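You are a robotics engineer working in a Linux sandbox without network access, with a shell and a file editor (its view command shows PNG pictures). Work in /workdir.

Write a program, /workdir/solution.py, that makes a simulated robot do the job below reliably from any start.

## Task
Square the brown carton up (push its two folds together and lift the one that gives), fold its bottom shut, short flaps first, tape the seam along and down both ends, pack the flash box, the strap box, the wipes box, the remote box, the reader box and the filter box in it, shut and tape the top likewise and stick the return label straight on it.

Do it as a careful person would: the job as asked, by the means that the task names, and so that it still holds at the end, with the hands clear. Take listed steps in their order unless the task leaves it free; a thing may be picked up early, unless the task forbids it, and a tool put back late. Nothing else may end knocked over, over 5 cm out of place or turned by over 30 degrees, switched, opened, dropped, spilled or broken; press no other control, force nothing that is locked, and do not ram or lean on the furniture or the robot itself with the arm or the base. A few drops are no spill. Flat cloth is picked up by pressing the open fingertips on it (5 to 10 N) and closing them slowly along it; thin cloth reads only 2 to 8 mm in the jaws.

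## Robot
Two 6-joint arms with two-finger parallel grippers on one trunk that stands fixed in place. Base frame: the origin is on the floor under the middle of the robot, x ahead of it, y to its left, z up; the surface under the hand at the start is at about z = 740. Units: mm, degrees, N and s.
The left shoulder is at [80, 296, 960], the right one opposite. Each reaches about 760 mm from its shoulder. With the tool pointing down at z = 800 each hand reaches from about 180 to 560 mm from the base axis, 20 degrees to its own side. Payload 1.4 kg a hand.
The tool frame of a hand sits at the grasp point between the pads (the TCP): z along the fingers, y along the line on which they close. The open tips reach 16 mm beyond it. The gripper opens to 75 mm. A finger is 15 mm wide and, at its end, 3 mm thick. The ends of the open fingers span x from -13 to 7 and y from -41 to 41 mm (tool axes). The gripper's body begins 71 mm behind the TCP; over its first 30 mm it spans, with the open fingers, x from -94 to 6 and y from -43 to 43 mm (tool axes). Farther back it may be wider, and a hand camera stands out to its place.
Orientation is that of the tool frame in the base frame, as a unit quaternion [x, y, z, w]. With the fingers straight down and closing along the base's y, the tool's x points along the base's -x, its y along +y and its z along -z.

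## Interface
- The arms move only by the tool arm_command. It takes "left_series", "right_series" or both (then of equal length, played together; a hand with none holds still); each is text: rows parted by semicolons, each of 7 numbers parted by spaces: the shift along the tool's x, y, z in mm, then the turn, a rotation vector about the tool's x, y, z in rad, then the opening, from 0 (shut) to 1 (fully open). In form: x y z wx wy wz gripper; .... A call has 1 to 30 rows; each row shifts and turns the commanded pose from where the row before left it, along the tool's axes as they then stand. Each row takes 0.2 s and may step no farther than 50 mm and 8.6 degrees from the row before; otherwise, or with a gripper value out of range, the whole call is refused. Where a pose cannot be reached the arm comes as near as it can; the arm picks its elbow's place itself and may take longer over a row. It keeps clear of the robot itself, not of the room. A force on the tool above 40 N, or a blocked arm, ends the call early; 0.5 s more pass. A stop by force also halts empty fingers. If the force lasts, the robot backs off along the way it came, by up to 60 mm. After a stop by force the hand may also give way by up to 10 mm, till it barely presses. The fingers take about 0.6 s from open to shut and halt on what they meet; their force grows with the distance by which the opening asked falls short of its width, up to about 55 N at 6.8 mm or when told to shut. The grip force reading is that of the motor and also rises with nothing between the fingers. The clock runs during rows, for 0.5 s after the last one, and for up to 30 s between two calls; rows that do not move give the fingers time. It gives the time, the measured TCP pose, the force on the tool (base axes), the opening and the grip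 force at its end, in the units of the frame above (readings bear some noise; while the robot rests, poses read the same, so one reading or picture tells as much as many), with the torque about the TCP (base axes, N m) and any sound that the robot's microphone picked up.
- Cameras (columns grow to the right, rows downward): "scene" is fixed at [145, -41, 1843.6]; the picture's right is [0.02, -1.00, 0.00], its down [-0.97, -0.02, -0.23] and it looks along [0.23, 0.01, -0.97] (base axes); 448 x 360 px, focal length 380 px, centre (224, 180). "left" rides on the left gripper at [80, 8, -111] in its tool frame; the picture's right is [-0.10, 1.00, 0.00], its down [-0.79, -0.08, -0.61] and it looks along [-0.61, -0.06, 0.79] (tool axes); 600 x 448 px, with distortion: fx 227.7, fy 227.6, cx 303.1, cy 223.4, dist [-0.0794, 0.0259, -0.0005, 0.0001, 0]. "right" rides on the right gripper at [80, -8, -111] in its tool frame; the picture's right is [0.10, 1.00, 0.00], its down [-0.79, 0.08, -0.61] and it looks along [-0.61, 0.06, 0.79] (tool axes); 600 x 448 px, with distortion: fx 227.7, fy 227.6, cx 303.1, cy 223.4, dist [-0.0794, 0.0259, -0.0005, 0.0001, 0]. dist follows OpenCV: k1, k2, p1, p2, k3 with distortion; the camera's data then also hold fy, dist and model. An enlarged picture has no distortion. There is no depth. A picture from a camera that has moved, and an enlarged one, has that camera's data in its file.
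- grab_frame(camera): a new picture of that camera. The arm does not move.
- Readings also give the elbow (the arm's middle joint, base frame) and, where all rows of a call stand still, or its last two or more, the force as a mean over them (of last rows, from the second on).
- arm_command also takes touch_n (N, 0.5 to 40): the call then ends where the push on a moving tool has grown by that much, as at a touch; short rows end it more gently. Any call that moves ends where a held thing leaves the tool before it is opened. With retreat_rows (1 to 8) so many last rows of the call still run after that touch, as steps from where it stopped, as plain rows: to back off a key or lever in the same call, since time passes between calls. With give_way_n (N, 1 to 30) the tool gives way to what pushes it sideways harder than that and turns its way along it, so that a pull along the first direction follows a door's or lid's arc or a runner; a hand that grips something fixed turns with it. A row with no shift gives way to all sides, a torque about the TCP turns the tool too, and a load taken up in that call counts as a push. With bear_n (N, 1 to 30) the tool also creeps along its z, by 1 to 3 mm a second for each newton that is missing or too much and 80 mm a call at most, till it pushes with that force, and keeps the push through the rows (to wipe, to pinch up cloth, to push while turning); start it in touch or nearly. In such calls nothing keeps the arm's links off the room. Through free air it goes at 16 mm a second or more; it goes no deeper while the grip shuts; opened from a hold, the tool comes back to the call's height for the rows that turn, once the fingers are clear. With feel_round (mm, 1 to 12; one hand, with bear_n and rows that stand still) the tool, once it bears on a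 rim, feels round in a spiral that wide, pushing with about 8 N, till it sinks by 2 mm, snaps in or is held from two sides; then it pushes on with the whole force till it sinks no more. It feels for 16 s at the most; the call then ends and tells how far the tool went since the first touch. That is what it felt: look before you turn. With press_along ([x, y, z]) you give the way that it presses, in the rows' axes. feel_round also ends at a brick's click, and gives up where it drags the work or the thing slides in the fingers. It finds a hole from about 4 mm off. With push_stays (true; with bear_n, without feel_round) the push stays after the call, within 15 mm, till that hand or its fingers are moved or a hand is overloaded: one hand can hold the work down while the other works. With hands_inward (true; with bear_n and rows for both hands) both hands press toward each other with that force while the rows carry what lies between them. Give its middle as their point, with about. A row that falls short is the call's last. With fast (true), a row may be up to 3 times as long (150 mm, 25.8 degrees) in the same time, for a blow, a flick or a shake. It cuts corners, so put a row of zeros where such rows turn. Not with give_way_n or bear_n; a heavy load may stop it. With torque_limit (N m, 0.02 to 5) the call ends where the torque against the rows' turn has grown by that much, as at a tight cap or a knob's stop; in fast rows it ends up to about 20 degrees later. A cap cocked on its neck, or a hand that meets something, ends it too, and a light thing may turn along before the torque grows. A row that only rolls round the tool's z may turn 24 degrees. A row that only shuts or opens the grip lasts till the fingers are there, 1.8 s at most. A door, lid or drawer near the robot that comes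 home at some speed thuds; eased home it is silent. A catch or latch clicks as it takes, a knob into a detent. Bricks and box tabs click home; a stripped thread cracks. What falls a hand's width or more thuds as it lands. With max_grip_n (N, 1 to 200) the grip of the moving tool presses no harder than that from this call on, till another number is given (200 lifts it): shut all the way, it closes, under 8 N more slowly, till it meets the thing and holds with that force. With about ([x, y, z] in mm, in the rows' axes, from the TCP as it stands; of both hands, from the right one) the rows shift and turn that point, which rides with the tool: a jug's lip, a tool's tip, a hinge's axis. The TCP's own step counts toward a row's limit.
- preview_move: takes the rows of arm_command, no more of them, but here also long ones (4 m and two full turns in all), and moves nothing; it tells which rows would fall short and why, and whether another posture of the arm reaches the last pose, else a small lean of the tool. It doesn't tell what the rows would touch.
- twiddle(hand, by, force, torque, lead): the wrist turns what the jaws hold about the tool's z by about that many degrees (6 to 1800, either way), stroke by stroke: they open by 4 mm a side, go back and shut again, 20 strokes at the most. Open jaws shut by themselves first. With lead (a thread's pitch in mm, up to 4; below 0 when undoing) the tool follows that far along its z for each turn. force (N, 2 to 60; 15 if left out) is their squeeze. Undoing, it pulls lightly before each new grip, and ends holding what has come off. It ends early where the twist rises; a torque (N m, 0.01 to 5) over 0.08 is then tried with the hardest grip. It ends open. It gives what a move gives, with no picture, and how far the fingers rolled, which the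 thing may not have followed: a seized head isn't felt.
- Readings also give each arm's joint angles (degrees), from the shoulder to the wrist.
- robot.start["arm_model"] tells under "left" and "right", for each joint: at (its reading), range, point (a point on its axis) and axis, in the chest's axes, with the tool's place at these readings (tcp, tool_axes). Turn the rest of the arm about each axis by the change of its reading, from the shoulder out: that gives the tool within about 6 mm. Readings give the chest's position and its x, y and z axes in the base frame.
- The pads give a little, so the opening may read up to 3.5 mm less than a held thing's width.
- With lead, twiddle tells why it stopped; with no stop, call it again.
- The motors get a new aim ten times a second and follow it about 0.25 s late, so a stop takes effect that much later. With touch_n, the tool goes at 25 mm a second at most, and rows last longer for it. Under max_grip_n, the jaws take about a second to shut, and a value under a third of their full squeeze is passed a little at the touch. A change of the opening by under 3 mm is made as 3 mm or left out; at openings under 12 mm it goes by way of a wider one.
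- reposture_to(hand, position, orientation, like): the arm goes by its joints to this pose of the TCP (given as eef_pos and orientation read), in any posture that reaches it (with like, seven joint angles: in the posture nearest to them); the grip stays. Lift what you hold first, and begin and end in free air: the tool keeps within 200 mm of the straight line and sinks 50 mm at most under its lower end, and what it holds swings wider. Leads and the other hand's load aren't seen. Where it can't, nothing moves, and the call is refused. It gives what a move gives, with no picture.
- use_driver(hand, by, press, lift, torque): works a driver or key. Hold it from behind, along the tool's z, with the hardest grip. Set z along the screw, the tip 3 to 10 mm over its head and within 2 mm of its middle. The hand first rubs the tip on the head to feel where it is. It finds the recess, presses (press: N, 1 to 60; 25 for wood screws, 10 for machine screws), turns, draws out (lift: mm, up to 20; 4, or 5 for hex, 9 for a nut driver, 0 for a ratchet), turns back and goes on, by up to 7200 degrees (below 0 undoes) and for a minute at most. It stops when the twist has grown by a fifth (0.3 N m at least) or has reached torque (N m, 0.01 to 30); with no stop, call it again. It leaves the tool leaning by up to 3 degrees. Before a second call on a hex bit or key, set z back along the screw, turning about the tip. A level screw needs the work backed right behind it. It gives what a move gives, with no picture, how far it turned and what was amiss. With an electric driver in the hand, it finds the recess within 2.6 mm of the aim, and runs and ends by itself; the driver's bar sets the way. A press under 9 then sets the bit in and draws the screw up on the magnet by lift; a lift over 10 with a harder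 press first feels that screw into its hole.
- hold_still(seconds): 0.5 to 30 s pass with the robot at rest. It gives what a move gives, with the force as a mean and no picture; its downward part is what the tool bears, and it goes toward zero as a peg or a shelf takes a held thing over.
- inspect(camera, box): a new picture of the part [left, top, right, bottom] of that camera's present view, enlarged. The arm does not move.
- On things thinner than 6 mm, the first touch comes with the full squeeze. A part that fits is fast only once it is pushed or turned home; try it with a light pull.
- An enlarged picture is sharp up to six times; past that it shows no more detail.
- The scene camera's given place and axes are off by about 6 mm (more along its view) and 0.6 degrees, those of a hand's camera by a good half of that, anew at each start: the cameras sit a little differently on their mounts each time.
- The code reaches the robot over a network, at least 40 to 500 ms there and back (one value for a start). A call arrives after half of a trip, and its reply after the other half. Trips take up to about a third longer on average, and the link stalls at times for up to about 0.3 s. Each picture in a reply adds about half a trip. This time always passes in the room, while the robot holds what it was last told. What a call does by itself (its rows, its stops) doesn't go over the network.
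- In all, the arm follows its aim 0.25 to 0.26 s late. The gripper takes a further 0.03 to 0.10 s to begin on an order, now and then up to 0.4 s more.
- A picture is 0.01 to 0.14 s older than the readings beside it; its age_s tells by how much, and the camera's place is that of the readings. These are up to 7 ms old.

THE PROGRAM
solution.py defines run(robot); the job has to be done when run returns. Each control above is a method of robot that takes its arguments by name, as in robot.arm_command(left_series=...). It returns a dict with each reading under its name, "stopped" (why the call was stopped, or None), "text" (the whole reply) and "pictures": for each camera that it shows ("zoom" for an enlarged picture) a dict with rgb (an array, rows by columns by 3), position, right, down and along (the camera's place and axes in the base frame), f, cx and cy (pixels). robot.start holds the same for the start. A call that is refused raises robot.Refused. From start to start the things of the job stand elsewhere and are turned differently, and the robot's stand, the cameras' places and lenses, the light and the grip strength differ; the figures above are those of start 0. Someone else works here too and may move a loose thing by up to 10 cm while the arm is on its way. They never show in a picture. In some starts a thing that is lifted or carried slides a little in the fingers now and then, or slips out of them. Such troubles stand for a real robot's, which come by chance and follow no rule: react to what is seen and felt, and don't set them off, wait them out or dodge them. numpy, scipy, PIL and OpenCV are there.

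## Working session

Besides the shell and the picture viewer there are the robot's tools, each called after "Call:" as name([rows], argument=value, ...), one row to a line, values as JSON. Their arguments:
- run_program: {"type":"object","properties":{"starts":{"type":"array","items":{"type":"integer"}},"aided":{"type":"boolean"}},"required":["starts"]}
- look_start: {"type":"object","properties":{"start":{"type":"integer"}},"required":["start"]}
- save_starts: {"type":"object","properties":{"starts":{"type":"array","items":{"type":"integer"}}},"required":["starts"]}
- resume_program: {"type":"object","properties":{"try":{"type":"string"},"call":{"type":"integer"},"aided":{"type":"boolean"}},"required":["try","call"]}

Start 0 reads:
t: 0.0
left_eef_pos: [314.1, 240.2, 1021.4]
left_orientation: [-0.001, 1.0, 0.0, 0.001]
left_wrist_force: [-0.2, 0.3, 0.7]
left_wrist_torque: [0.0, 0.01, 0.03]
left_gripper_width: 75.1
left_grip_force: 0.0
left_joint angles: [11.4, 7.6, 0.0, 87.0, 85.4, 90.0, 11.4]
left_elbow: [114.1, 289.0, 1221.9]
right_eef_pos: [270.1, -42.3, 956.6]
right_orientation: [-0.001, 1.0, 0.004, 0.001]
right_wrist_force: [0.2, 0.1, 0.0]
right_wrist_torque: [-0.02, -0.04, 0.01]
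right_gripper_width: 75.1
right_grip_force: 0.1
right_joint angles: [45.3, 19.5, 0.0, 87.0, 73.1, 89.7, 45.2]
right_elbow: [136.0, -223.0, 1209.0]
chest position: [-0.0, -0.1, 960.0]
chest axes: [[1.0, 0.0004, 0.0], [-0.0004, 1.0, 0.0], [0.0, 0.0, 1.0]]
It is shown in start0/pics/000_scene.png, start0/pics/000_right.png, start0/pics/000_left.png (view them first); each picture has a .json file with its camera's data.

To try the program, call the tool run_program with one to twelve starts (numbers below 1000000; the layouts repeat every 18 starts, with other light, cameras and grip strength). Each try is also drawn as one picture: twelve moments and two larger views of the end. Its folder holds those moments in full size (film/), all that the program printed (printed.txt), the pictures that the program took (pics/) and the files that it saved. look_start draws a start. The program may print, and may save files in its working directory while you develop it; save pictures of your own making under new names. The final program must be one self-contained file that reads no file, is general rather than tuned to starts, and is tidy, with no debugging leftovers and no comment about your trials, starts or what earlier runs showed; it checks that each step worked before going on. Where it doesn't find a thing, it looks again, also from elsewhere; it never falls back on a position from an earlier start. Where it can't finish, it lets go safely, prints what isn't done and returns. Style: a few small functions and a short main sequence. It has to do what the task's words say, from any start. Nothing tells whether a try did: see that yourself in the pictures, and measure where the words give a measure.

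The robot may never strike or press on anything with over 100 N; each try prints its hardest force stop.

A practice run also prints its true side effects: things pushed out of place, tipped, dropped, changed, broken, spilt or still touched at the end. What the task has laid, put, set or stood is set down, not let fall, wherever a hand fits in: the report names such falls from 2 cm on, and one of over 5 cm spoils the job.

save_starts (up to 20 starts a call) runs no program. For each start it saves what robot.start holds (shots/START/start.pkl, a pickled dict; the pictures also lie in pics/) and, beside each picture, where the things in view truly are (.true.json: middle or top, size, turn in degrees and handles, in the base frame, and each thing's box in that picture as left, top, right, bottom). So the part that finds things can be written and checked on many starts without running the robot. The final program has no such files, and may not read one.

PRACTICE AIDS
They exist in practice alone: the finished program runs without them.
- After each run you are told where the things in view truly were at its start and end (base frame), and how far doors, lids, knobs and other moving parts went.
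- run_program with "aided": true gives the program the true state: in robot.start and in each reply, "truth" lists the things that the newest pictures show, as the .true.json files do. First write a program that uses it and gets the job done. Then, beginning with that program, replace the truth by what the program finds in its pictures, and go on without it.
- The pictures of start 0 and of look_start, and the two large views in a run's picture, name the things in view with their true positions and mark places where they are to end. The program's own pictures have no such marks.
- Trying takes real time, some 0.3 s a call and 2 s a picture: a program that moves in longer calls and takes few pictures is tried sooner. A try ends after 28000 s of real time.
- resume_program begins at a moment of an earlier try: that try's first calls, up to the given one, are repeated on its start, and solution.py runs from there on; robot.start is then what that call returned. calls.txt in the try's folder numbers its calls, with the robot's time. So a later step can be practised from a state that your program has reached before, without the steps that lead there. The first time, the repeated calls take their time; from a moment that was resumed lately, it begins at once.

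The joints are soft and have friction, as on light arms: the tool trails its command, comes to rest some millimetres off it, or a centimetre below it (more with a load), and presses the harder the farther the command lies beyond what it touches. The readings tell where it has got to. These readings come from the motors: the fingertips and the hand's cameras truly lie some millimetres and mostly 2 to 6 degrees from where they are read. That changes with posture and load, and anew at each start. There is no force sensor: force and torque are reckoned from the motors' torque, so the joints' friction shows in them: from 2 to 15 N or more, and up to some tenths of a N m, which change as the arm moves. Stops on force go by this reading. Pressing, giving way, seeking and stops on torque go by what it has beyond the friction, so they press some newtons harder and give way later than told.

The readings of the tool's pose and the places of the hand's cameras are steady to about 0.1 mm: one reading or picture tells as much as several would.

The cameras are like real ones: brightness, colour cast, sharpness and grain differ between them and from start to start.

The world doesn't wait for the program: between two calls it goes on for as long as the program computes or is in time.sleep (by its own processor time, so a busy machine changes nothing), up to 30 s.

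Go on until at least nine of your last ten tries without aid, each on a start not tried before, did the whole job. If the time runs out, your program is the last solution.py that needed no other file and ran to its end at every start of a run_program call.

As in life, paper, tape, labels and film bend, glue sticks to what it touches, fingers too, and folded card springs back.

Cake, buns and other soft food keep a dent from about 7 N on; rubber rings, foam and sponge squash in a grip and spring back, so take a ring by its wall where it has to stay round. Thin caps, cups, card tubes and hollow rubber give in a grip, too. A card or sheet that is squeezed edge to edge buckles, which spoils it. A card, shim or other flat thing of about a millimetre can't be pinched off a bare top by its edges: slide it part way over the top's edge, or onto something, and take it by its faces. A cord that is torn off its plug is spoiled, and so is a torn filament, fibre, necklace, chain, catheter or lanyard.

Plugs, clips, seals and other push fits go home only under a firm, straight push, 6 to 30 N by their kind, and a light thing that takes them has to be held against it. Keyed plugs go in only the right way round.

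```bash
cd /workdir; ls -laR . | head -50; nproc; free -g; python3 --version; python3 -c "import numpy, scipy, cv2, PIL; print(numpy.__version__, scipy.__version__, cv2.__version__, PIL.__version__)"; pip list 2>/dev/null
```

```text
.:
total 16
drwxr-xr-x  4 agent agent 4096 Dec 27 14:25 .
drwxr-xr-x 22 root  root  4096 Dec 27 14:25 ..
drwxr-xr-x  2 agent agent 4096 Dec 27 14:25 pics
drwxr-xr-x  3 agent agent 4096 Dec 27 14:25 start0

./pics:
total 8
drwxr-xr-x 2 agent agent 4096 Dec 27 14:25 .
drwxr-xr-x 4 agent agent 4096 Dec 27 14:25 ..

./start0:
total 12
drwxr-xr-x 3 agent agent 4096 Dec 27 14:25 .
drwxr-xr-x 4 agent agent 4096 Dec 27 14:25 ..
drwxr-xr-x 2 agent agent 4096 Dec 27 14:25 pics

./start0/pics:
total 920
drwxr-xr-x 2 agent agent   4096 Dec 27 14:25 .
drwxr-xr-x 3 agent agent   4096 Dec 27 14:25 ..
-rw-r--r-- 1 agent agent    275 Jan  1  1970 000_left.json
-rw-r--r-- 1 agent agent 314655 Jan  1  1970 000_left.png
-rw-r--r-- 1 agent agent    275 Jan  1  1970 000_right.json
-rw-r--r-- 1 agent agent 379479 Jan  1  1970 000_right.png
-rw-r--r-- 1 agent agent    195 Jan  1  1970 000_scene.json
-rw-r--r-- 1 agent agent 223121 Jan  1  1970 000_scene.png
2
               total        used        free      shared  buff/cache   available
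Mem:               3           0           3           0           0           3
Swap:              0           0           0
Python 3.13.15
2.3.5 1.16.1 4.12.0 12.3.0
```

View /workdir/start0/pics/000_scene.png

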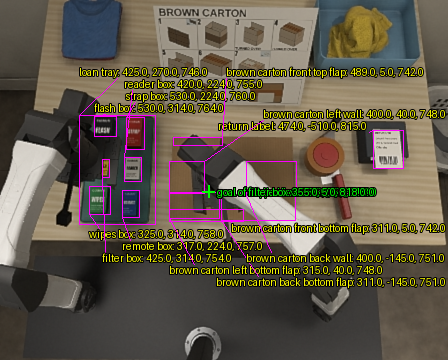

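View /workdir/start0/pics/000_right.png

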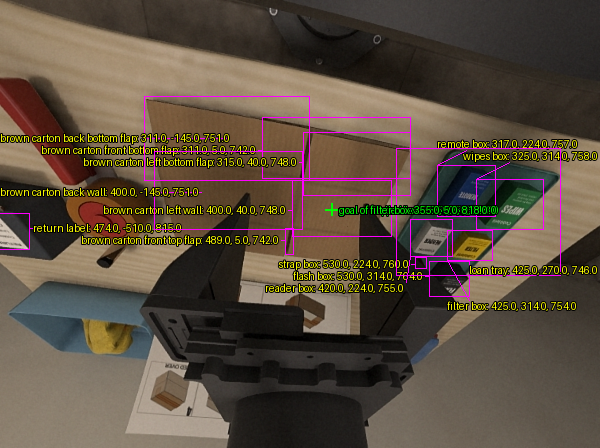

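View /workdir/start0/pics/000_left.png

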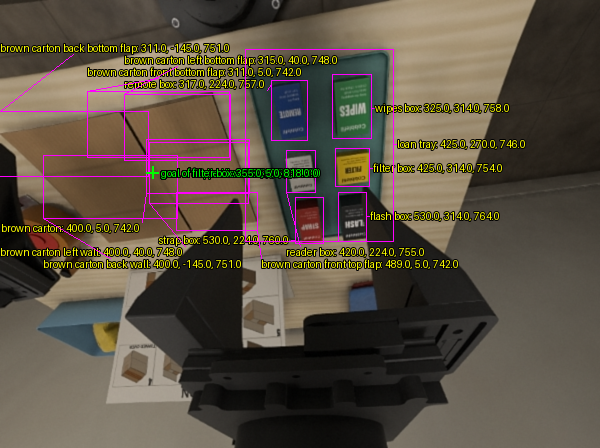

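Call:
save_starts(starts=[0,1,2,3,4,5,6,7,8,9,10,11,12,13,14,15,16,17])

```text
shots/0: start.pkl, pics/000_scene.true.json, pics/000_right.true.json, pics/000_left.true.json
shots/1: start.pkl, pics/000_scene.true.json, pics/000_right.true.json, pics/000_left.true.json
shots/2: start.pkl, pics/000_scene.true.json, pics/000_right.true.json, pics/000_left.true.json
shots/3: start.pkl, pics/000_scene.true.json, pics/000_right.true.json, pics/000_left.true.json
shots/4: start.pkl, pics/000_scene.true.json, pics/000_right.true.json, pics/000_left.true.json
shots/5: start.pkl, pics/000_scene.true.json, pics/000_right.true.json, pics/000_left.true.json
shots/6: start.pkl, pics/000_scene.true.json, pics/000_right.true.json, pics/000_left.true.json
shots/7: start.pkl, pics/000_scene.true.json, pics/000_right.true.json, pics/000_left.true.json
shots/8: start.pkl, pics/000_scene.true.json, pics/000_right.true.json, pics/000_left.true.json
shots/9: start.pkl, pics/000_scene.true.json, pics/000_right.true.json, pics/000_left.true.json
shots/10: start.pkl, pics/000_scene.true.json, pics/000_right.true.json, pics/000_left.true.json
shots/11: start.pkl, pics/000_scene.true.json, pics/000_right.true.json, pics/000_left.true.json
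shots/12: start.pkl, pics/000_scene.true.json, pics/000_right.true.json, pics/000_left.true.json
shots/13: start.pkl, pics/000_scene.true.json, pics/000_right.true.json, pics/000_left.true.json
shots/14: start.pkl, pics/000_scene.true.json, pics/000_right.true.json, pics/000_left.true.json
shots/15: start.pkl, pics/000_scene.true.json, pics/000_right.true.json, pics/000_left.true.json
shots/16: start.pkl, pics/000_scene.true.json, pics/000_right.true.json, pics/000_left.true.json
shots/17: start.pkl, pics/000_scene.true.json, pics/000_right.true.json, pics/000_left.true.json
```

```bash
cd /workdir; cat start0/pics/*.json; ls -R shots | head -40
```

```text
{"position": [233.5, 249.0, 1132.2], "right": [0.0966, 0.9954, -0.0017], "down": [0.7864, -0.0752, 0.6131], "along": [0.6101, -0.0606, -0.79], "f": 227.7, "cx": 303.1, "cy": 223.4, "fy": 227.6, "dist": [-0.0794, 0.0259, -0.0005, 0.0001, 0], "model": "radial", "age_s": 0.069}{"position": [189.7, -50.6, 1066.3], "right": [-0.0985, 0.9951, 0.0073], "down": [0.7857, 0.0732, 0.6142], "along": [0.6106, 0.0662, -0.7891], "f": 227.7, "cx": 303.1, "cy": 223.4, "fy": 227.6, "dist": [-0.0794, 0.0259, -0.0005, 0.0001, 0], "model": "radial", "age_s": 0.082}{"position": [145.0, -41.0, 1843.6], "right": [0.0223, -0.9998, 0.0], "down": [-0.9727, -0.0217, -0.2308], "along": [0.2308, 0.0051, -0.973], "f": 380.0, "cx": 224.0, "cy": 180.0, "age_s": 0.084}shots:
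0
1
10
11
12
13
14
15
16
17
2
3
4
5
6
7
8
9

shots/0:
pics
start.pkl

shots/0/pics:
000_left.json
000_left.png
000_left.true.json
000_right.json
000_right.png
000_right.true.json
000_scene.json
000_scene.png
000_scene.true.json

shots/1:
pics
start.pkl

shots/1/pics:
```

```bash
cd /workdir; python3 -m json.tool --compact shots/0/pics/000_scene.true.json | sed 's/},{/},\n{/g'; python3 - <<'E'
import pickle
d=pickle.load(open('shots/0/start.pkl','rb'))
for k,v in d.items():
    if k=='pictures':
        for c,p in v.items():
            print(c,{a:(b if a!='rgb' else b.shape) for a,b in p.items()})
    else: print(k,':',v)
E
```

```text
{"time_s":0.0,"things":[{"name":"brown carton","centre":[400.0,5.0,742.0],"size":[220.0,101.0,4.0],"yaw":-90.0,"tilt":0,"foot_top_z":[740.0,743.0]},
{"name":"flash box","centre":[530.0,314.0,764.0],"size":[52.0,88.0,40.0],"yaw":-90.0,"tilt":0,"foot_top_z":[744.0,784.0],"box":[94,116,116,136]},
{"name":"brown carton inside","top":[355.0,5.0,818.0],"size":[208.0,138.0],"yaw":-90.0},
{"name":"strap box","centre":[530.0,224.0,760.0],"size":[44.0,90.0,32.0],"yaw":-90.0,"tilt":0,"foot_top_z":[744.0,776.0],"box":[126,117,144,149]},
{"name":"wipes box","centre":[325.0,314.0,758.0],"size":[48.0,76.0,28.0],"yaw":-90.0,"tilt":0,"foot_top_z":[744.0,772.0],"box":[89,186,110,214]},
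{"name":"remote box","centre":[317.0,224.0,757.0],"size":[40.0,74.0,26.0],"yaw":-90.0,"tilt":0,"foot_top_z":[744.0,770.0],"box":[122,190,139,217]},
{"name":"reader box","centre":[420.0,224.0,755.0],"size":[42.0,66.0,22.0],"yaw":-90.0,"tilt":0,"foot_top_z":[744.0,766.0],"box":[124,157,141,181]},
{"name":"filter box","centre":[425.0,314.0,754.0],"size":[54.0,54.0,20.0],"yaw":-90.0,"tilt":0,"foot_top_z":[744.0,764.0],"box":[102,159,109,177]},
{"name":"return label","centre":[474.0,-510.0,815.0],"size":[76.0,114.0,0.0],"yaw":-90.0,"tilt":0,"foot_top_z":[814.0,816.0],"box":[373,130,403,168]},
{"name":"brown carton front bottom flap","centre":[311.0,5.0,742.0],"handles":[[281.0,41.0,742.0]],"moves":"turns","axis":[0.0,1.0,0.0],"pivot":[349.0,5.0,742.0],"now":0.0,"shut_open":[90.0,0.0],"box":[169,209,243,221]},
{"name":"brown carton left bottom flap","centre":[315.0,40.0,748.0],"handles":[[285.0,16.0,749.0]],"moves":"turns","axis":[0.0,-1.0,0.03],"pivot":[353.0,40.0,748.0],"now":0.0,"shut_open":[90.0,0.0],"box":[169,192,219,218]},
{"name":"brown carton back bottom flap","centre":[311.0,-145.0,751.0],"handles":[[281.0,-180.0,751.0]],"moves":"turns","axis":[0.0,-1.0,0.0],"pivot":[349.0,-145.0,751.0],"now":0.0,"shut_open":[90.0,0.0],"box":[221,195,295,220]},
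{"name":"brown carton left wall","centre":[400.0,40.0,748.0],"moves":"turns","axis":[-1.0,0.0,0.0],"pivot":[400.0,-35.0,749.0],"now":2.0,"shut_open":[90.0,0.0],"box":[169,161,204,193]},
{"name":"brown carton back wall","centre":[400.0,-145.0,751.0],"moves":"turns","axis":[-1.0,0.0,0.0],"pivot":[400.0,-255.0,749.0],"now":178.0,"shut_open":[90.0,0.0],"box":[246,161,296,195]},
{"name":"loan tray","centre":[425.0,270.0,746.0],"size":[200.0,330.0,12.0],"yaw":-90.0,"tilt":0,"foot_top_z":[740.0,752.0],"box":[79,115,155,224]},
{"name":"brown carton front top flap","centre":[489.0,5.0,742.0],"handles":[[519.0,5.0,742.0]],"moves":"turns","axis":[0.0,-1.0,0.0],"pivot":[451.0,5.0,742.0],"now":0.0,"shut_open":[90.0,0.0],"box":[173,137,222,145]}]}
stopped : None
text : t: 0.0
left_eef_pos: [314.1, 240.2, 1021.4]
left_orientation: [-0.001, 1.0, 0.0, 0.001]
left_wrist_force: [-0.2, 0.3, 0.7]
left_wrist_torque: [0.0, 0.01, 0.03]
left_gripper_width: 75.1
left_grip_force: 0.0
left_joint angles: [11.4, 7.6, 0.0, 87.0, 85.4, 90.0, 11.4]
left_elbow: [114.1, 289.0, 1221.9]
right_eef_pos: [270.1, -42.3, 956.6]
right_orientation: [-0.001, 1.0, 0.004, 0.001]
right_wrist_force: [0.2, 0.1, 0.0]
right_wrist_torque: [-0.02, -0.04, 0.01]
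right_gripper_width: 75.1
right_grip_force: 0.1
right_joint angles: [45.3, 19.5, 0.0, 87.0, 73.1, 89.7, 45.2]
right_elbow: [136.0, -223.0, 1209.0]
chest position: [-0.0, -0.1, 960.0]
chest axes: [[1.0, 0.0004, 0.0], [-0.0004, 1.0, 0.0], [0.0, 0.0, 1.0]]
t : 0.0
left_eef_pos : [314.1, 240.2, 1021.4]
left_orientation : [-0.001, 1.0, 0.0, 0.001]
left_wrist_force : [-0.2, 0.3, 0.7]
left_wrist_torque : [0.0, 0.01, 0.03]
left_gripper_width : 75.1
left_grip_force : 0.0
left_joint angles : [11.4, 7.6, 0.0, 87.0, 85.4, 90.0, 11.4]
left_elbow : [114.1, 289.0, 1221.9]
right_eef_pos : [270.1, -42.3, 956.6]
right_orientation : [-0.001, 1.0, 0.004, 0.001]
right_wrist_force : [0.2, 0.1, 0.0]
right_wrist_torque : [-0.02, -0.04, 0.01]
right_gripper_width : 75.1
right_grip_force : 0.1
right_joint angles : [45.3, 19.5, 0.0, 87.0, 73.1, 89.7, 45.2]
right_elbow : [136.0, -223.0, 1209.0]
chest position : [-0.0, -0.1, 960.0]
chest axes : [[1.0, 0.0004, 0.0], [-0.0004, 1.0, 0.0], [0.0, 0.0, 1.0]]
scene {'position': array([ 145. ,  -41. , 1843.6]), 'right': array([ 0.0223, -0.9998,  0.    ]), 'down': array([-0.9727, -0.0217, -0.2308]), 'along': array([ 0.2308,  0.0051, -0.973 ]), 'f': 380.0, 'cx': 224.0, 'cy': 180.0, 'age_s': 0.084, 'rgb': (360, 448, 3)}
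right {'position': array([ 189.7,  -50.6, 1066.3]), 'right': array([-0.0985,  0.9951,  0.0073]), 'down': array([0.7857, 0.0732, 0.6142]), 'along': array([ 0.6106,  0.0662, -0.7891]), 'f': 227.7, 'cx': 303.1, 'cy': 223.4, 'fy': 227.6, 'dist': array([-0.0794,  0.0259, -0.0005,  0.0001,  0.    ]), 'model': 'radial', 'age_s': 0.082, 'rgb': (448, 600, 3)}
left {'position': array([ 233.5,  249. , 1132.2]), 'right': array([ 0.0966,  0.9954, -0.0017]), 'down': array([ 0.7864, -0.0752,  0.6131]), 'along': array([ 0.6101, -0.0606, -0.79  ]), 'f': 227.7, 'cx': 303.1, 'cy': 223.4, 'fy': 227.6, 'dist': array([-0.0794,  0.0259, -0.0005,  0.0001,  0.    ]), 'model': 'radial', 'age_s': 0.069, 'rgb': (448, 600, 3)}
arm_model : {'left': {'at': [11.36, 7.56, 0.0, 87.03, 85.35, 89.98, 11.42], 'range': [[-148.0, 173.0], [-88.0, 118.0], [0.0, 0.0], [2.0, 175.0], [-88.0, 88.0], [2.0, 178.0], [-118.0, 118.0]], 'point': [[60.0, 300.0, -40.9], [79.6, 296.0, 0.0], [79.6, 296.0, 0.0], [113.6, 289.2, 261.7], [357.8, 240.1, 301.9], [396.6, 232.4, 228.0], [357.9, 240.1, 192.6]], 'axis': [[0.0, 0.0, -1.0], [0.197, 0.9804, 0.0], [0.0, 0.0, 0.0], [0.197, 0.9804, 0.0], [0.197, 0.9804, 0.0], [0.9804, -0.197, 0.0011], [-0.001, 0.0005, 1.0]], 'slides': [False, False, False, False, False, False, False], 'tcp': [314.0, 240.0, 61.6], 'tool_axes': [[-1.0, -0.0009, -0.001], [-0.0009, 1.0, -0.0005], [0.001, -0.0005, -1.0]]}, 'right': {'at': [45.28, 19.49, 0.0, 87.0, 73.07, 89.73, 45.23], 'range': [[-148.0, 173.0], [-88.0, 118.0], [0.0, 0.0], [2.0, 175.0], [-88.0, 88.0], [2.0, 178.0], [-118.0, 118.0]], 'point': [[60.0, -300.0, -40.9], [74.1, -285.8, 0.0], [74.1, -285.8, 0.0], [136.0, -223.2, 248.9], [313.3, -44.2, 236.9], [341.5, -15.7, 163.2], [313.8, -43.5, 127.6]], 'axis': [[0.0, 0.0, 1.0], [-0.7105, 0.7037, 0.0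], [0.0, 0.0, 0.0], [-0.7105, 0.7037, 0.0], [-0.7105, 0.7037, 0.0], [-0.7036, -0.7105, -0.0076], [0.0019, 0.0088, -1.0]], 'slides': [False, False, False, False, False, False, False], 'tcp': [270.1, -42.4, -3.5], 'tool_axes': [[-1.0, -0.0009, -0.0019], [-0.0009, 1.0, 0.0088], [0.0019, 0.0088, -1.0]]}}
```

```bash
cd /workdir; python3 - <<'E'
from PIL import Image
W,H=448,360
m=Image.new('RGB',(W*3,H*3))
for k in range(2):
  for i in range(9):
    m.paste(Image.open(f'shots/{i+9*k}/pics/000_scene.png'),((i%3)*W,(i//3)*H))
  m.save(f'pics/all{k}.png')
Image.open('shots/0/pics/000_scene.png').resize((W*3,H*3),Image.LANCZOS).save('pics/s0.png')
E
```

```text
(no output)
```

View /workdir/pics/all0.png

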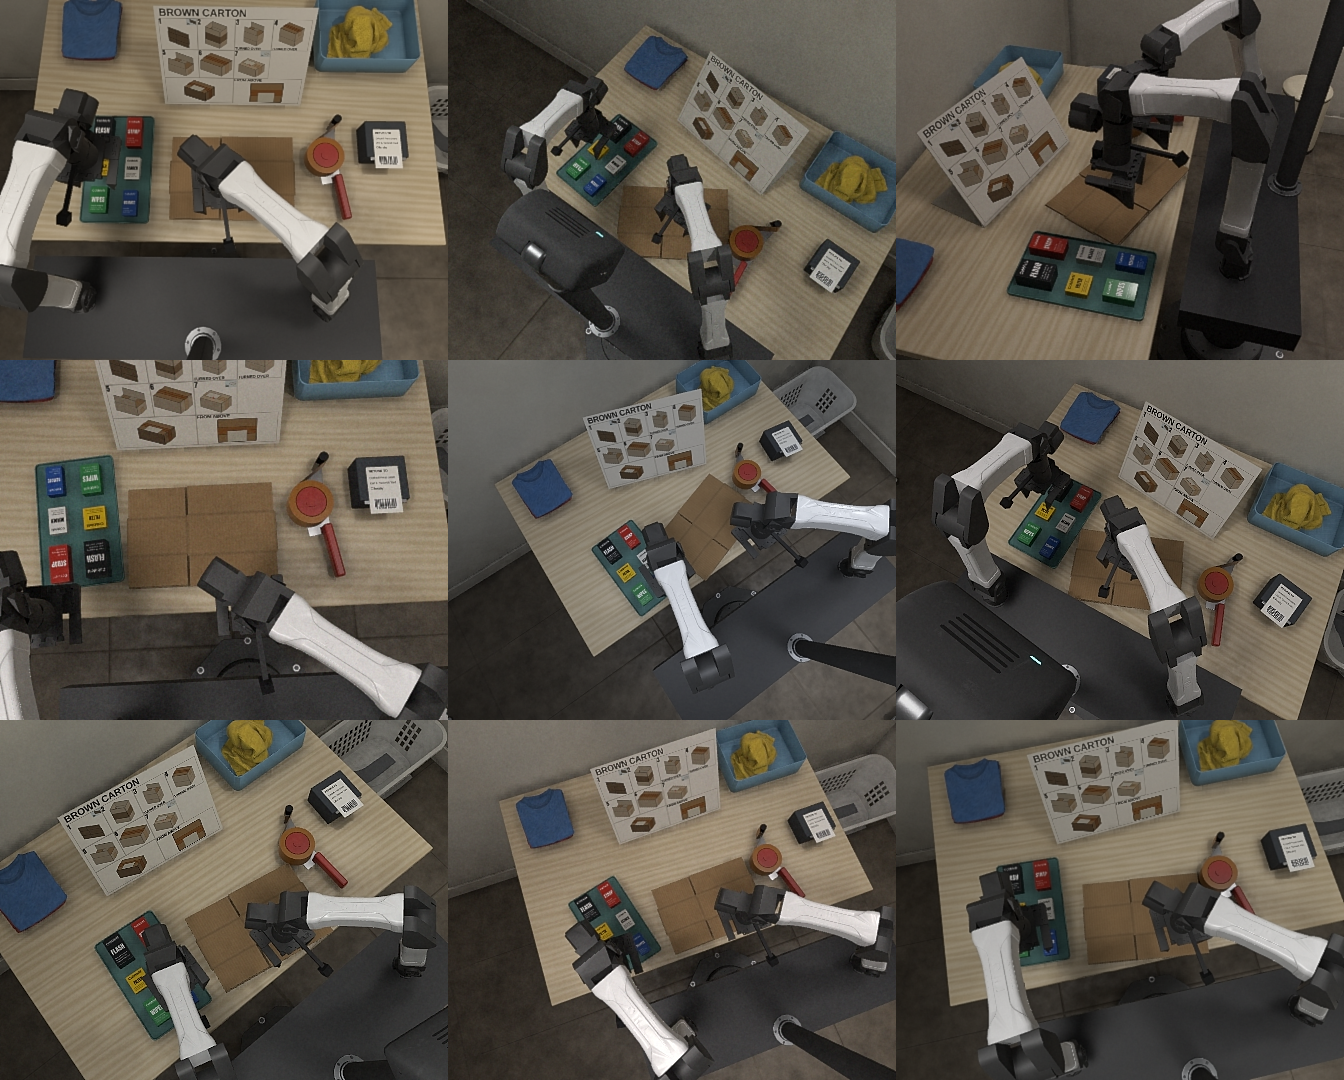

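View /workdir/pics/all1.png

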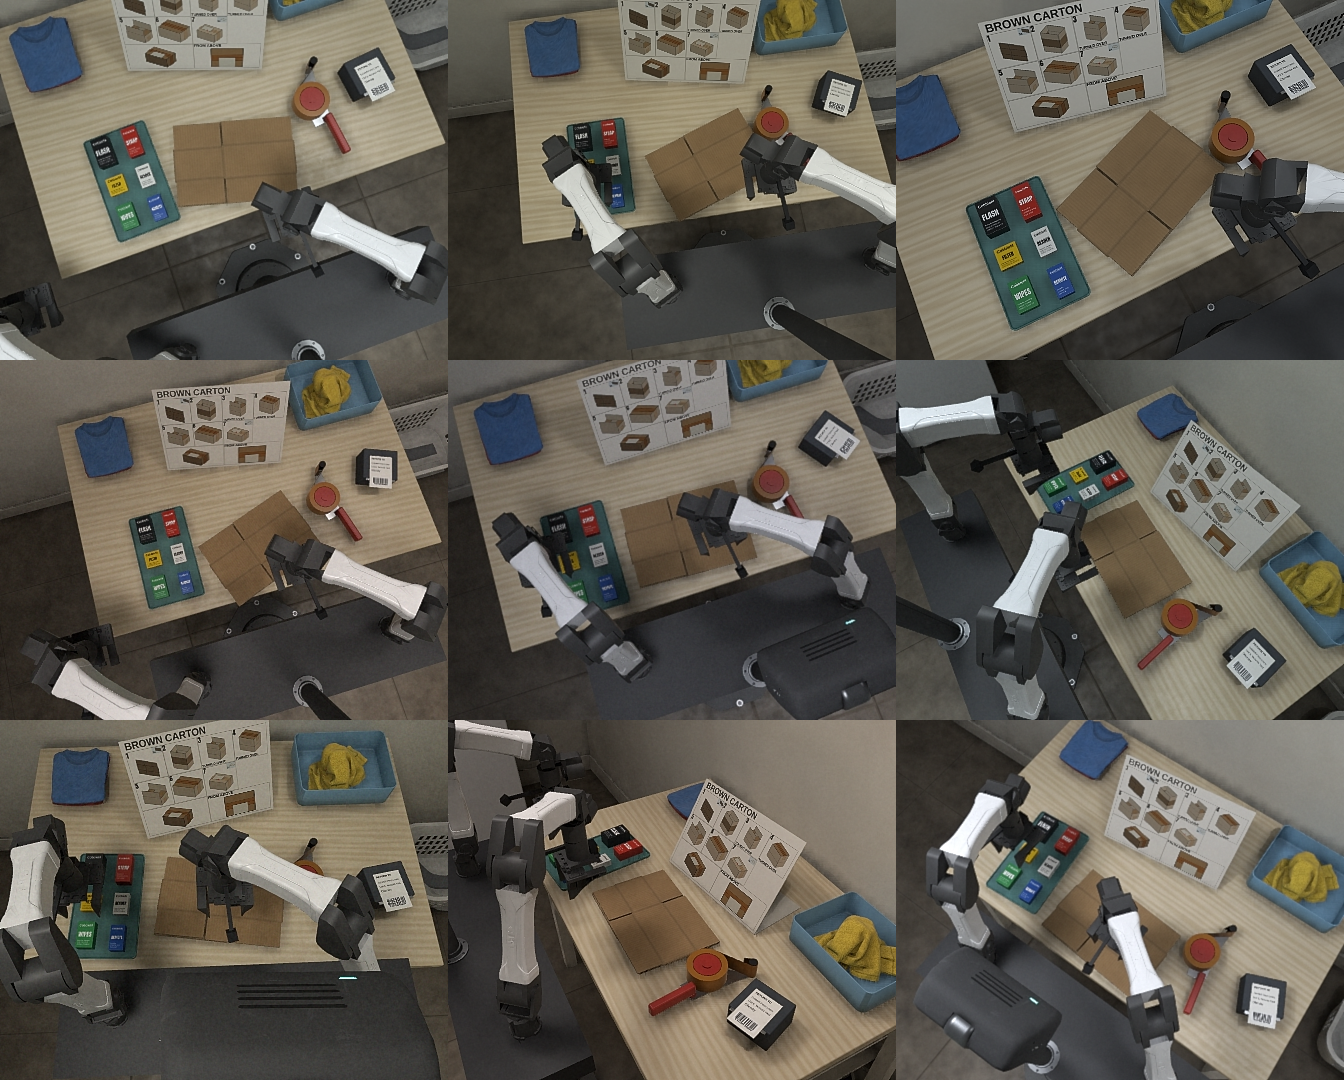

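```bash
cd /workdir; python3 - <<'E'
import json,pickle
import numpy as np
for i in range(18):
    T={}
    for c in ['scene','left','right']:
        for t in json.load(open(f'shots/{i}/pics/000_{c}.true.json'))['things']:
            T.setdefault(t['name'],t)
    d=pickle.load(open(f'shots/{i}/start.pkl','rb'))
    print('==',i,'chest',d['chest position'],d['chest axes'][0],'L',d['left_eef_pos'],'R',d['right_eef_pos'],'cam',d['pictures']['scene']['position'],d['pictures']['scene']['f'])
    for n,t in T.items():
        if n in('brown carton','return label','loan tray','flash box') or 'tape' in n or 'gun' in n or i==0 and False:
            print('   ',n,t.get('centre'),t.get('size'),t.get('yaw'),t.get('tilt'),t.get('foot_top_z'),t.get('handles',''))
    if i<18: print('    others:',[n for n in T if not n.startswith('brown') and not n.endswith('box') and n not in('return label','loan tray')])
E
```

```text
== 0 chest [-0.0, -0.1, 960.0] [1.0, 0.0004, 0.0] L [314.1, 240.2, 1021.4] R [270.1, -42.3, 956.6] cam [ 145.   -41.  1843.6] 380.0
    brown carton [400.0, 5.0, 742.0] [220.0, 101.0, 4.0] -90.0 0 [740.0, 743.0] 
    flash box [530.0, 314.0, 764.0] [52.0, 88.0, 40.0] -90.0 0 [744.0, 784.0] 
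    return label [474.0, -510.0, 815.0] [76.0, 114.0, 0.0] -90.0 0 [814.0, 816.0] 
    loan tray [425.0, 270.0, 746.0] [200.0, 330.0, 12.0] -90.0 0 [740.0, 752.0] 
    others: []
== 1 chest [0.1, 0.1, 959.9] [1.0, 0.0, 0.0] L [309.8, 354.1, 956.3] R [272.3, -10.4, 956.2] cam [ -75.6 -258.4 2187.4] 454.4
    brown carton [300.0, 104.0, 742.0] [220.0, 101.0, 4.0] -57.0 0 [740.0, 743.0] 
    flash box [505.0, 409.0, 764.0] [52.0, 88.0, 40.0] -94.0 0 [744.0, 784.0] 
    return label [478.0, -452.0, 815.0] [76.0, 114.0, 0.0] -93.0 0 [814.0, 816.0] 
    loan tray [397.0, 374.0, 746.0] [200.0, 330.0, 12.0] -94.0 0 [740.0, 752.0] 
    others: []
== 2 chest [-0.0, -0.2, 960.2] [1.0, 0.0004, 0.0] L [297.7, 259.8, 999.3] R [273.4, -13.1, 955.1] cam [ 153.  1012.4 1744.8] 494.5
    brown carton [422.0, 66.0, 742.0] [220.0, 101.0, 4.0] -112.0 0 [740.0, 743.0] 
    flash box [509.0, 360.0, 764.0] [52.0, 88.0, 40.0] -89.0 0 [744.0, 784.0] 
    return label [491.0, -486.0, 815.0] [76.0, 114.0, 0.0] -99.0 0 [814.0, 816.0] 
    loan tray [405.0, 314.0, 746.0] [200.0, 330.0, 12.0] -89.0 0 [740.0, 752.0] 
    others: []
== 3 chest [0.1, -0.1, 960.0] [1.0, 0.0, 0.0] L [263.9, 388.2, 995.5] R [272.2, 29.4, 955.5] cam [ 273.5   85.9 1814.7] 436.8
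    brown carton [500.0, 205.0, 742.0] [220.0, 101.0, 4.0] -90.0 0 [740.0, 743.0] 
    flash box [448.0, 382.0, 764.0] [52.0, 88.0, 40.0] 95.0 0 [744.0, 784.0] 
    return label [574.0, -310.0, 815.0] [76.0, 114.0, 0.0] -90.0 0 [814.0, 816.0] 
    red tape gun [525.0, -155.0, 769.0] [307.0, 125.0, 58.0] 10.0 0 [740.0, 798.0] [[436.0, -188.0, 769.0]]
    others: ['red tape gun']
== 4 chest [-0.0, -0.0, 960.2] [1.0, 0.0, 0.0] L [329.8, 224.3, 998.6] R [269.9, -47.9, 993.2] cam [ 270.8  276.3 1853.9] 294.4
    brown carton [455.0, 44.0, 742.0] [220.0, 101.0, 4.0] -73.0 0 [740.0, 743.0] 
    flash box [601.0, 347.0, 764.0] [52.0, 88.0, 40.0] -86.0 0 [744.0, 784.0] 
    return label [566.0, -476.0, 815.0] [76.0, 114.0, 0.0] -99.0 0 [814.0, 816.0] 
    loan tray [499.0, 296.0, 746.0] [200.0, 330.0, 12.0] -86.0 0 [740.0, 752.0] 
    others: []
== 5 chest [-0.0, -0.1, 959.8] [1.0, 0.0, 0.0] L [349.8, 318.5, 955.6] R [273.0, -0.0, 956.1] cam [  43.3 -128.4 1865.9] 337.8
    brown carton [319.0, 81.0, 742.0] [220.0, 101.0, 4.0] -70.0 0 [740.0, 743.0] 
    flash box [498.0, 368.0, 764.0] [52.0, 88.0, 40.0] -90.0 0 [744.0, 784.0] 
    return label [446.0, -467.0, 815.0] [76.0, 114.0, 0.0] -104.0 0 [814.0, 816.0] 
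    loan tray [393.0, 324.0, 746.0] [200.0, 330.0, 12.0] -90.0 0 [740.0, 752.0] 
    others: []
== 6 chest [-0.0, 0.0, 960.0] [1.0, 0.0, 0.0] L [340.8, 200.1, 955.9] R [267.6, -56.1, 956.3] cam [ 148.4  248.5 2164.2] 494.5
    brown carton [424.0, -20.0, 742.0] [220.0, 101.0, 4.0] -99.0 0 [740.0, 743.0] 
    flash box [603.0, 273.0, 764.0] [52.0, 88.0, 40.0] -94.0 0 [744.0, 784.0] 
    return label [549.0, -546.0, 815.0] [76.0, 114.0, 0.0] -94.0 0 [814.0, 816.0] 
    loan tray [495.0, 236.0, 746.0] [200.0, 330.0, 12.0] -94.0 0 [740.0, 752.0] 
    others: []
== 7 chest [0.1, -0.0, 960.0] [1.0, 0.0, 0.0] L [272.1, 396.2, 1028.1] R [271.8, 34.4, 955.4] cam [ 252.6  270.7 1836. ] 305.7
    brown carton [409.0, 137.0, 742.0] [220.0, 101.0, 4.0] -89.0 0 [740.0, 743.0] 
    flash box [541.0, 483.0, 764.0] [52.0, 88.0, 40.0] -76.0 0 [744.0, 784.0] 
    return label [541.0, -407.0, 815.0] [76.0, 114.0, 0.0] -89.0 0 [814.0, 816.0] 
    others: []
== 8 chest [-0.2, -0.0, 960.0] [1.0, 0.0004, 0.0] L [326.8, 336.7, 990.1] R [272.2, -18.6, 956.7] cam [ 206.7  135.  1835.1] 358.1
    brown carton [405.0, 108.0, 742.0] [220.0, 101.0, 4.0] -97.0 0 [740.0, 743.0] 
    flash box [597.0, 406.0, 764.0] [52.0, 88.0, 40.0] -93.0 0 [744.0, 784.0] 
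    return label [484.0, -455.0, 815.0] [76.0, 114.0, 0.0] -90.0 0 [814.0, 816.0] 
    loan tray [490.0, 368.0, 746.0] [200.0, 330.0, 12.0] -93.0 0 [740.0, 752.0] 
    others: []
== 9 chest [0.1, -0.1, 960.0] [1.0, 0.0004, 0.0] L [265.8, 583.1, 957.3] R [271.1, -53.1, 956.2] cam [ 343.7   93.3 1952.8] 400.9
    brown carton [542.0, 69.0, 742.0] [220.0, 101.0, 4.0] -105.0 0 [740.0, 743.0] 
    flash box [675.0, 360.0, 764.0] [52.0, 88.0, 40.0] -88.0 0 [744.0, 784.0] 
    return label [607.0, -470.0, 815.0] [76.0, 114.0, 0.0] -84.0 0 [814.0, 816.0] 
    others: []
== 10 chest [-0.1, 0.2, 960.0] [1.0, 0.0, 0.0] L [317.4, 467.0, 955.9] R [272.6, 4.1, 956.3] cam [ 170.1  268.9 1886.5] 347.0
    brown carton [409.0, 175.0, 742.0] [220.0, 101.0, 4.0] -71.0 0 [740.0, 743.0] 
    flash box [580.0, 514.0, 764.0] [52.0, 88.0, 40.0] -90.0 0 [744.0, 784.0] 
    return label [575.0, -346.0, 815.0] [76.0, 114.0, 0.0] -118.0 0 [814.0, 816.0] 
    loan tray [475.0, 470.0, 746.0] [200.0, 330.0, 12.0] -90.0 0 [740.0, 752.0] 
    red tape gun [501.0, -142.0, 769.0] [307.0, 125.0, 58.0] 24.0 0 [740.0, 798.0] [[423.0, -196.0, 769.0]]
    others: ['red tape gun']
== 11 chest [-0.1, -0.2, 960.1] [1.0, 0.0, 0.0] L [188.2, 623.5, 957.6] R [271.7, 36.8, 955.8] cam [ 214.3  367.6 1890.4] 480.3
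    brown carton [514.0, 215.0, 742.0] [220.0, 101.0, 4.0] -68.0 0 [740.0, 743.0] 
    flash box [635.0, 508.0, 764.0] [52.0, 88.0, 40.0] -91.0 0 [744.0, 784.0] 
    return label [624.0, -329.0, 815.0] [76.0, 114.0, 0.0] -89.0 0 [814.0, 816.0] 
    red tape gun [514.0, -129.0, 769.0] [307.0, 125.0, 58.0] 7.0 0 [740.0, 798.0] [[424.0, -158.0, 769.0]]
    others: ['red tape gun']
== 12 chest [0.1, -0.1, 960.0] [1.0, 0.0004, 0.0] L [207.7, 515.6, 1000.9] R [271.0, -41.5, 955.6] cam [ 282.   166.7 1909.4] 333.8
    brown carton [397.0, 62.0, 742.0] [220.0, 101.0, 4.0] -71.0 0 [740.0, 743.0] 
    flash box [584.0, 364.0, 764.0] [52.0, 88.0, 40.0] -90.0 0 [744.0, 784.0] 
    return label [550.0, -477.0, 815.0] [76.0, 114.0, 0.0] -111.0 0 [814.0, 816.0] 
    others: []
== 13 chest [0.0, -0.1, 960.0] [1.0, 0.0, 0.0] L [323.1, 433.8, 985.3] R [273.3, 7.8, 956.3] cam [  62.7  198.9 2210.7] 494.5
    brown carton [394.0, 127.0, 742.0] [220.0, 101.0, 4.0] -93.0 0 [740.0, 743.0] 
    flash box [515.0, 416.0, 764.0] [52.0, 88.0, 40.0] -91.0 0 [744.0, 784.0] 
    return label [513.0, -462.0, 815.0] [76.0, 114.0, 0.0] -56.0 0 [814.0, 816.0] 
    loan tray [410.0, 374.0, 746.0] [200.0, 330.0, 12.0] -91.0 0 [740.0, 752.0] 
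    others: []
== 14 chest [0.2, 0.1, 960.1] [1.0, 0.0004, 0.0] L [316.8, 239.9, 1018.9] R [269.2, -39.2, 956.7] cam [ 265.  -382.1 1790.7] 335.0
    flash box [630.0, 364.0, 764.0] [52.0, 88.0, 40.0] -90.0 0 [744.0, 784.0] 
    return label [617.0, -485.0, 815.0] [76.0, 114.0, 0.0] -82.0 0 [814.0, 816.0] 
    loan tray [525.0, 320.0, 746.0] [200.0, 330.0, 12.0] -90.0 0 [740.0, 752.0] 
    red tape gun [497.0, -290.0, 769.0] [307.0, 125.0, 58.0] 10.0 0 [740.0, 798.0] [[408.0, -323.0, 769.0]]
    others: ['red tape gun']
== 15 chest [0.1, 0.1, 959.9] [1.0, 0.0, 0.0] L [281.5, 368.3, 955.9] R [271.5, 25.3, 956.1] cam [ -13.9   36.1 1791.8] 375.8
    brown carton [391.0, 107.0, 742.0] [220.0, 101.0, 4.0] -99.0 0 [740.0, 743.0] 
    flash box [488.0, 411.0, 764.0] [52.0, 88.0, 40.0] -93.0 0 [744.0, 784.0] 
    return label [363.0, -450.0, 815.0] [76.0, 114.0, 0.0] -80.0 0 [814.0, 816.0] 
    loan tray [381.0, 372.0, 746.0] [200.0, 330.0, 12.0] -93.0 0 [740.0, 752.0] 
    others: []
== 16 chest [-0.2, 0.1, 960.1] [1.0, 0.0004, 0.0] L [299.4, 257.2, 955.9] R [271.2, -14.9, 956.4] cam [  65.2 -978.4 1797.8] 494.5
    brown carton [500.0, 48.0, 742.0] [220.0, 101.0, 4.0] -92.0 0 [740.0, 743.0] 
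    flash box [553.0, 377.0, 764.0] [52.0, 88.0, 40.0] -85.0 0 [744.0, 784.0] 
    return label [540.0, -485.0, 815.0] [76.0, 114.0, 0.0] -71.0 0 [814.0, 816.0] 
    loan tray [453.0, 323.0, 746.0] [200.0, 330.0, 12.0] -85.0 0 [740.0, 752.0] 
    others: []
== 17 chest [-0.1, -0.0, 959.9] [1.0, 0.0, 0.0] L [311.4, 396.4, 983.6] R [272.3, 10.7, 956.1] cam [  10.7 -188.3 2158.1] 470.0
    brown carton [371.0, 156.0, 742.0] [220.0, 101.0, 4.0] -94.0 0 [740.0, 743.0] 
    flash box [522.0, 470.0, 764.0] [52.0, 88.0, 40.0] -86.0 0 [744.0, 784.0] 
    return label [423.0, -415.0, 815.0] [76.0, 114.0, 0.0] -67.0 0 [814.0, 816.0] 
    loan tray [421.0, 418.0, 746.0] [200.0, 330.0, 12.0] -86.0 0 [740.0, 752.0] 
    others: []
```

Call:
look_start(start=3)

```text
t: 0.0
left_eef_pos: [263.9, 388.2, 995.5]
left_orientation: [0.0, 1.0, -0.002, 0.001]
left_wrist_force: [-0.1, -1.2, -1.2]
left_wrist_torque: [0.04, 0.0, 0.02]
left_gripper_width: 75.0
left_grip_force: 0.0
left_joint angles: [-19.8, -1.9, 0.0, 102.9, 79.0, 89.8, -19.8]
left_elbow: [71.0, 303.9, 1224.0]
right_eef_pos: [272.2, 29.4, 955.5]
right_orientation: [-0.002, 1.0, -0.001, 0.003]
right_wrist_force: [-0.5, -0.9, 0.2]
right_wrist_torque: [0.01, 0.01, -0.01]
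right_gripper_width: 75.0
right_grip_force: 0.1
right_joint angles: [52.2, 33.3, 0.0, 66.9, 79.6, 90.3, 52.0]
right_elbow: [161.1, -169.1, 1181.0]
chest position: [0.1, -0.1, 960.0]
chest axes: [[1.0, 0.0, 0.0], [0.0, 1.0, 0.0], [0.0, 0.0, 1.0]]
pictures: runs/002_start3/pics/000_scene.png, runs/002_start3/pics/000_right.png, runs/002_start3/pics/000_left.png
```

View /workdir/runs/002_start3/pics/000_scene.png

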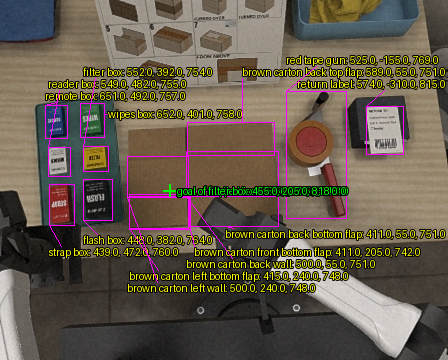

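```bash
cd /workdir; cat > solution.py <<'E'
import numpy as np
from PIL import Image
def run(robot):
    s=robot.start
    print(s.get('truth'))
    for i,b in enumerate([[95,0,300,110],[95,0,200,60],[190,0,295,60],[95,40,200,100],[190,40,295,100],[275,80,375,230],[340,80,420,170],[25,85,130,240],[115,110,290,240]]):
        r=robot.inspect(camera='scene',box=b)
        print(r['text'])
        print({k:v for k,v in r['pictures']['zoom'].items() if k!='rgb'}, r['pictures']['zoom']['rgb'].shape)
E
```

```text
(no output)
```

Call:
run_program(starts=[3], aided=true)

```text
start 3: the program ran to its end; ended at 5 s after 9 calls; force stops 0; side effects: none; picture: runs/003_start3/film.png
truly, at the start (base frame, mm): brown carton middle [500.0, 205.0, 742.0], turned -90.0 degrees; flash box middle [448.0, 382.0, 764.0], turned 95.0 degrees; brown carton inside top [455.0, 205.0, 818.0], turned -90.0 degrees; strap box middle [439.0, 472.0, 760.0], turned 95.0 degrees; wipes box middle [652.0, 401.0, 758.0], turned 95.0 degrees; remote box middle [651.0, 492.0, 757.0], turned 95.0 degrees; reader box middle [549.0, 482.0, 755.0], turned 95.0 degrees; filter box middle [552.0, 392.0, 754.0], turned 95.0 degrees; return label middle [574.0, -310.0, 815.0], turned -90.0 degrees; brown carton back bottom flap middle [411.0, 55.0, 751.0], turned to 0.0 degrees (shut 90.0, open 0.0); brown carton front bottom flap middle [411.0, 205.0, 742.0], turned to 0.0 degrees (shut 90.0, open 0.0); brown carton back wall middle [500.0, 55.0, 751.0], turned to 178.0 degrees (shut 90.0, open 0.0); brown carton left bottom flap middle [415.0, 240.0, 748.0], turned to 0.0 degrees (shut 90.0, open 0.0); brown carton left wall middle [500.0, 240.0, 748.0], turned to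 2.0 degrees (shut 90.0, open 0.0); brown carton back top flap middle [589.0, 55.0, 751.0], turned to 0.0 degrees (shut 90.0, open 0.0); red tape gun middle [525.0, -155.0, 769.0], turned 10.0 degrees
truly, at the end (base frame, mm): brown carton middle [500.0, 205.0, 742.0], turned -90.0 degrees; flash box middle [448.0, 382.0, 764.0], turned 95.0 degrees; brown carton inside top [455.0, 205.0, 818.0], turned -90.0 degrees; strap box middle [439.0, 472.0, 760.0], turned 95.0 degrees; wipes box middle [652.0, 401.0, 758.0], turned 95.0 degrees; remote box middle [651.0, 492.0, 757.0], turned 95.0 degrees; reader box middle [549.0, 482.0, 755.0], turned 95.0 degrees; filter box middle [552.0, 392.0, 754.0], turned 95.0 degrees; return label middle [574.0, -310.0, 815.0], turned -90.0 degrees; brown carton back bottom flap middle [411.0, 55.0, 751.0], turned to 0.0 degrees (shut 90.0, open 0.0); brown carton front bottom flap middle [411.0, 205.0, 742.0], turned to 0.0 degrees (shut 90.0, open 0.0); brown carton back wall middle [500.0, 55.0, 751.0], turned to 178.0 degrees (shut 90.0, open 0.0); brown carton left bottom flap middle [415.0, 240.0, 748.0], turned to 0.0 degrees (shut 90.0, open 0.0); brown carton left wall middle [500.0, 240.0, 748.0], turned to 2.0 degrees (shut 90.0, open 0.0); brown carton back top flap middle [589.0, 55.0, 751.0], turned to 0.0 degrees (shut 90.0, open 0.0); red tape gun middle [525.0, -155.0, 769.0], turned 10.0 degrees
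truly, parts that move: brown carton back bottom flap turns from 90 (shut) to 0 (open) degrees: 0 at the start, 0 to 0 on the way, 0 at the end; brown carton front bottom flap turns from 90 (shut) to 0 (open) degrees: 0 at the start, 0 to 0 on the way, 0 at the end; brown carton back wall turns from 90 (shut) to 0 (open) degrees: 178 at the start, 178 to 178 on the way, 178 at the end; brown carton left bottom flap turns from 90 (shut) to 0 (open) degrees: 0 at the start, 0 to 0 on the way, 0 at the end; brown carton left wall turns from 90 (shut) to 0 (open) degrees: 2 at the start, 2 to 2 on the way, 2 at the end; brown carton back top flap turns from 90 (shut) to 0 (open) degrees: 0 at the start, 0 to 0 on the way, 0 at the end
0.9796,  0.0427, -0.1963]), 'along': array([ 0.1961, -0.0085, -0.9805]), 'f': 954.5, 'cx': 281.9, 'cy': 393.4, 'age_s': 0.073} (360, 448, 3)
4.27 times; it has an f, cx and cy of its own
{'position': array([ 273.5,   85.9, 1814.7]), 'right': array([-0.0435, -0.9991,  0.    ]), 'down': array([-0.9796,  0.0427, -0.1963]), 'along': array([ 0.1961, -0.0085, -0.9805]), 'f': 1863.6, 'cx': 550.4, 'cy': 768.0, 'age_s': 0.065} (360, 448, 3)
4.27 times; it has an f, cx and cy of its own
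{'position': array([ 273.5,   85.9, 1814.7]), 'right': array([-0.0435, -0.9991,  0.    ]), 'down': array([-0.9796,  0.0427, -0.1963]), 'along': array([ 0.1961, -0.0085, -0.9805]), 'f': 1863.6, 'cx': 145.1, 'cy': 768.0, 'age_s': 0.068} (360, 448, 3)
4.27 times; it has an f, cx and cy of its own
{'position': array([ 273.5,   85.9, 1814.7]), 'right': array([-0.0435, -0.9991,  0.    ]), 'down': array([-0.9796,  0.0427, -0.1963]), 'along': array([ 0.1961, -0.0085, -0.9805]), 'f': 1863.6, 'cx': 550.4, 'cy': 649.3, 'age_s': 0.07} (360, 448, 3)
4.27 times; it has an f, cx and cy of its own
{'position': array([ 273.5,   85.9, 1814.7]), 'right': array([-0.0435, -0.9991,  0.    ]), 'down': array([-0.9796,  0.0427, -0.1963]), 'along': array([ 0.1961, -0.0085, -0.9805]), 'f': 1863.6, 'cx': 145.1, 'cy': 649.3, 'age_s': 0.062} (360, 448, 3)
2.40 times; it has an f, cx and cy of its own
{'position': array([ 273.5,   85.9, 1814.7]), 'right': array([-0.0435, -0.9991,  0.    ]), 'down': array([-0.9796,  0.0427, -0.1963]), 'along': array([ 0.1961, -0.0085, -0.9805]), 'f': 1048.3, 'cx': -18.4, 'cy': 240.0, 'age_s': 0.064} (360, 448, 3)
4.00 times; it has an f, cx and cy of its own
{'position': array([ 273.5,   85.9, 1814.7]), 'right': array([-0.0435, -0.9991,  0.    ]), 'down': array([-0.9796,  0.0427, -0.1963]), 'along': array([ 0.1961, -0.0085, -0.9805]), 'f': 1747.2, 'cx': -400.0, 'cy': 400.0, 'age_s': 0.056} (360, 448, 3)
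2.32 times; it has an f, cx and cy of its own
{'position': array([ 273.5,   85.9, 1814.7]), 'right': array([-0.0435, -0.9991,  0.    ]), 'down': array([-0.9796,  0.0427, -0.1963]), 'along': array([ 0.1961, -0.0085, -0.9805]), 'f': 1014.5, 'cx': 520.3, 'cy': 220.6, 'age_s': 0.058} (360, 448, 3)
2.56 times; it has an f, cx and cy of its own
{'position': array([ 273.5,   85.9, 1814.7]), 'right': array([-0.0435, -0.9991,  0.    ]), 'down': array([-0.9796,  0.0427, -0.1963]), 'along': array([ 0.1961, -0.0085, -0.9805]), 'f': 1118.2, 'cx': 279.0, 'cy': 192.8, 'age_s': 0.05} (360, 448, 3)
```

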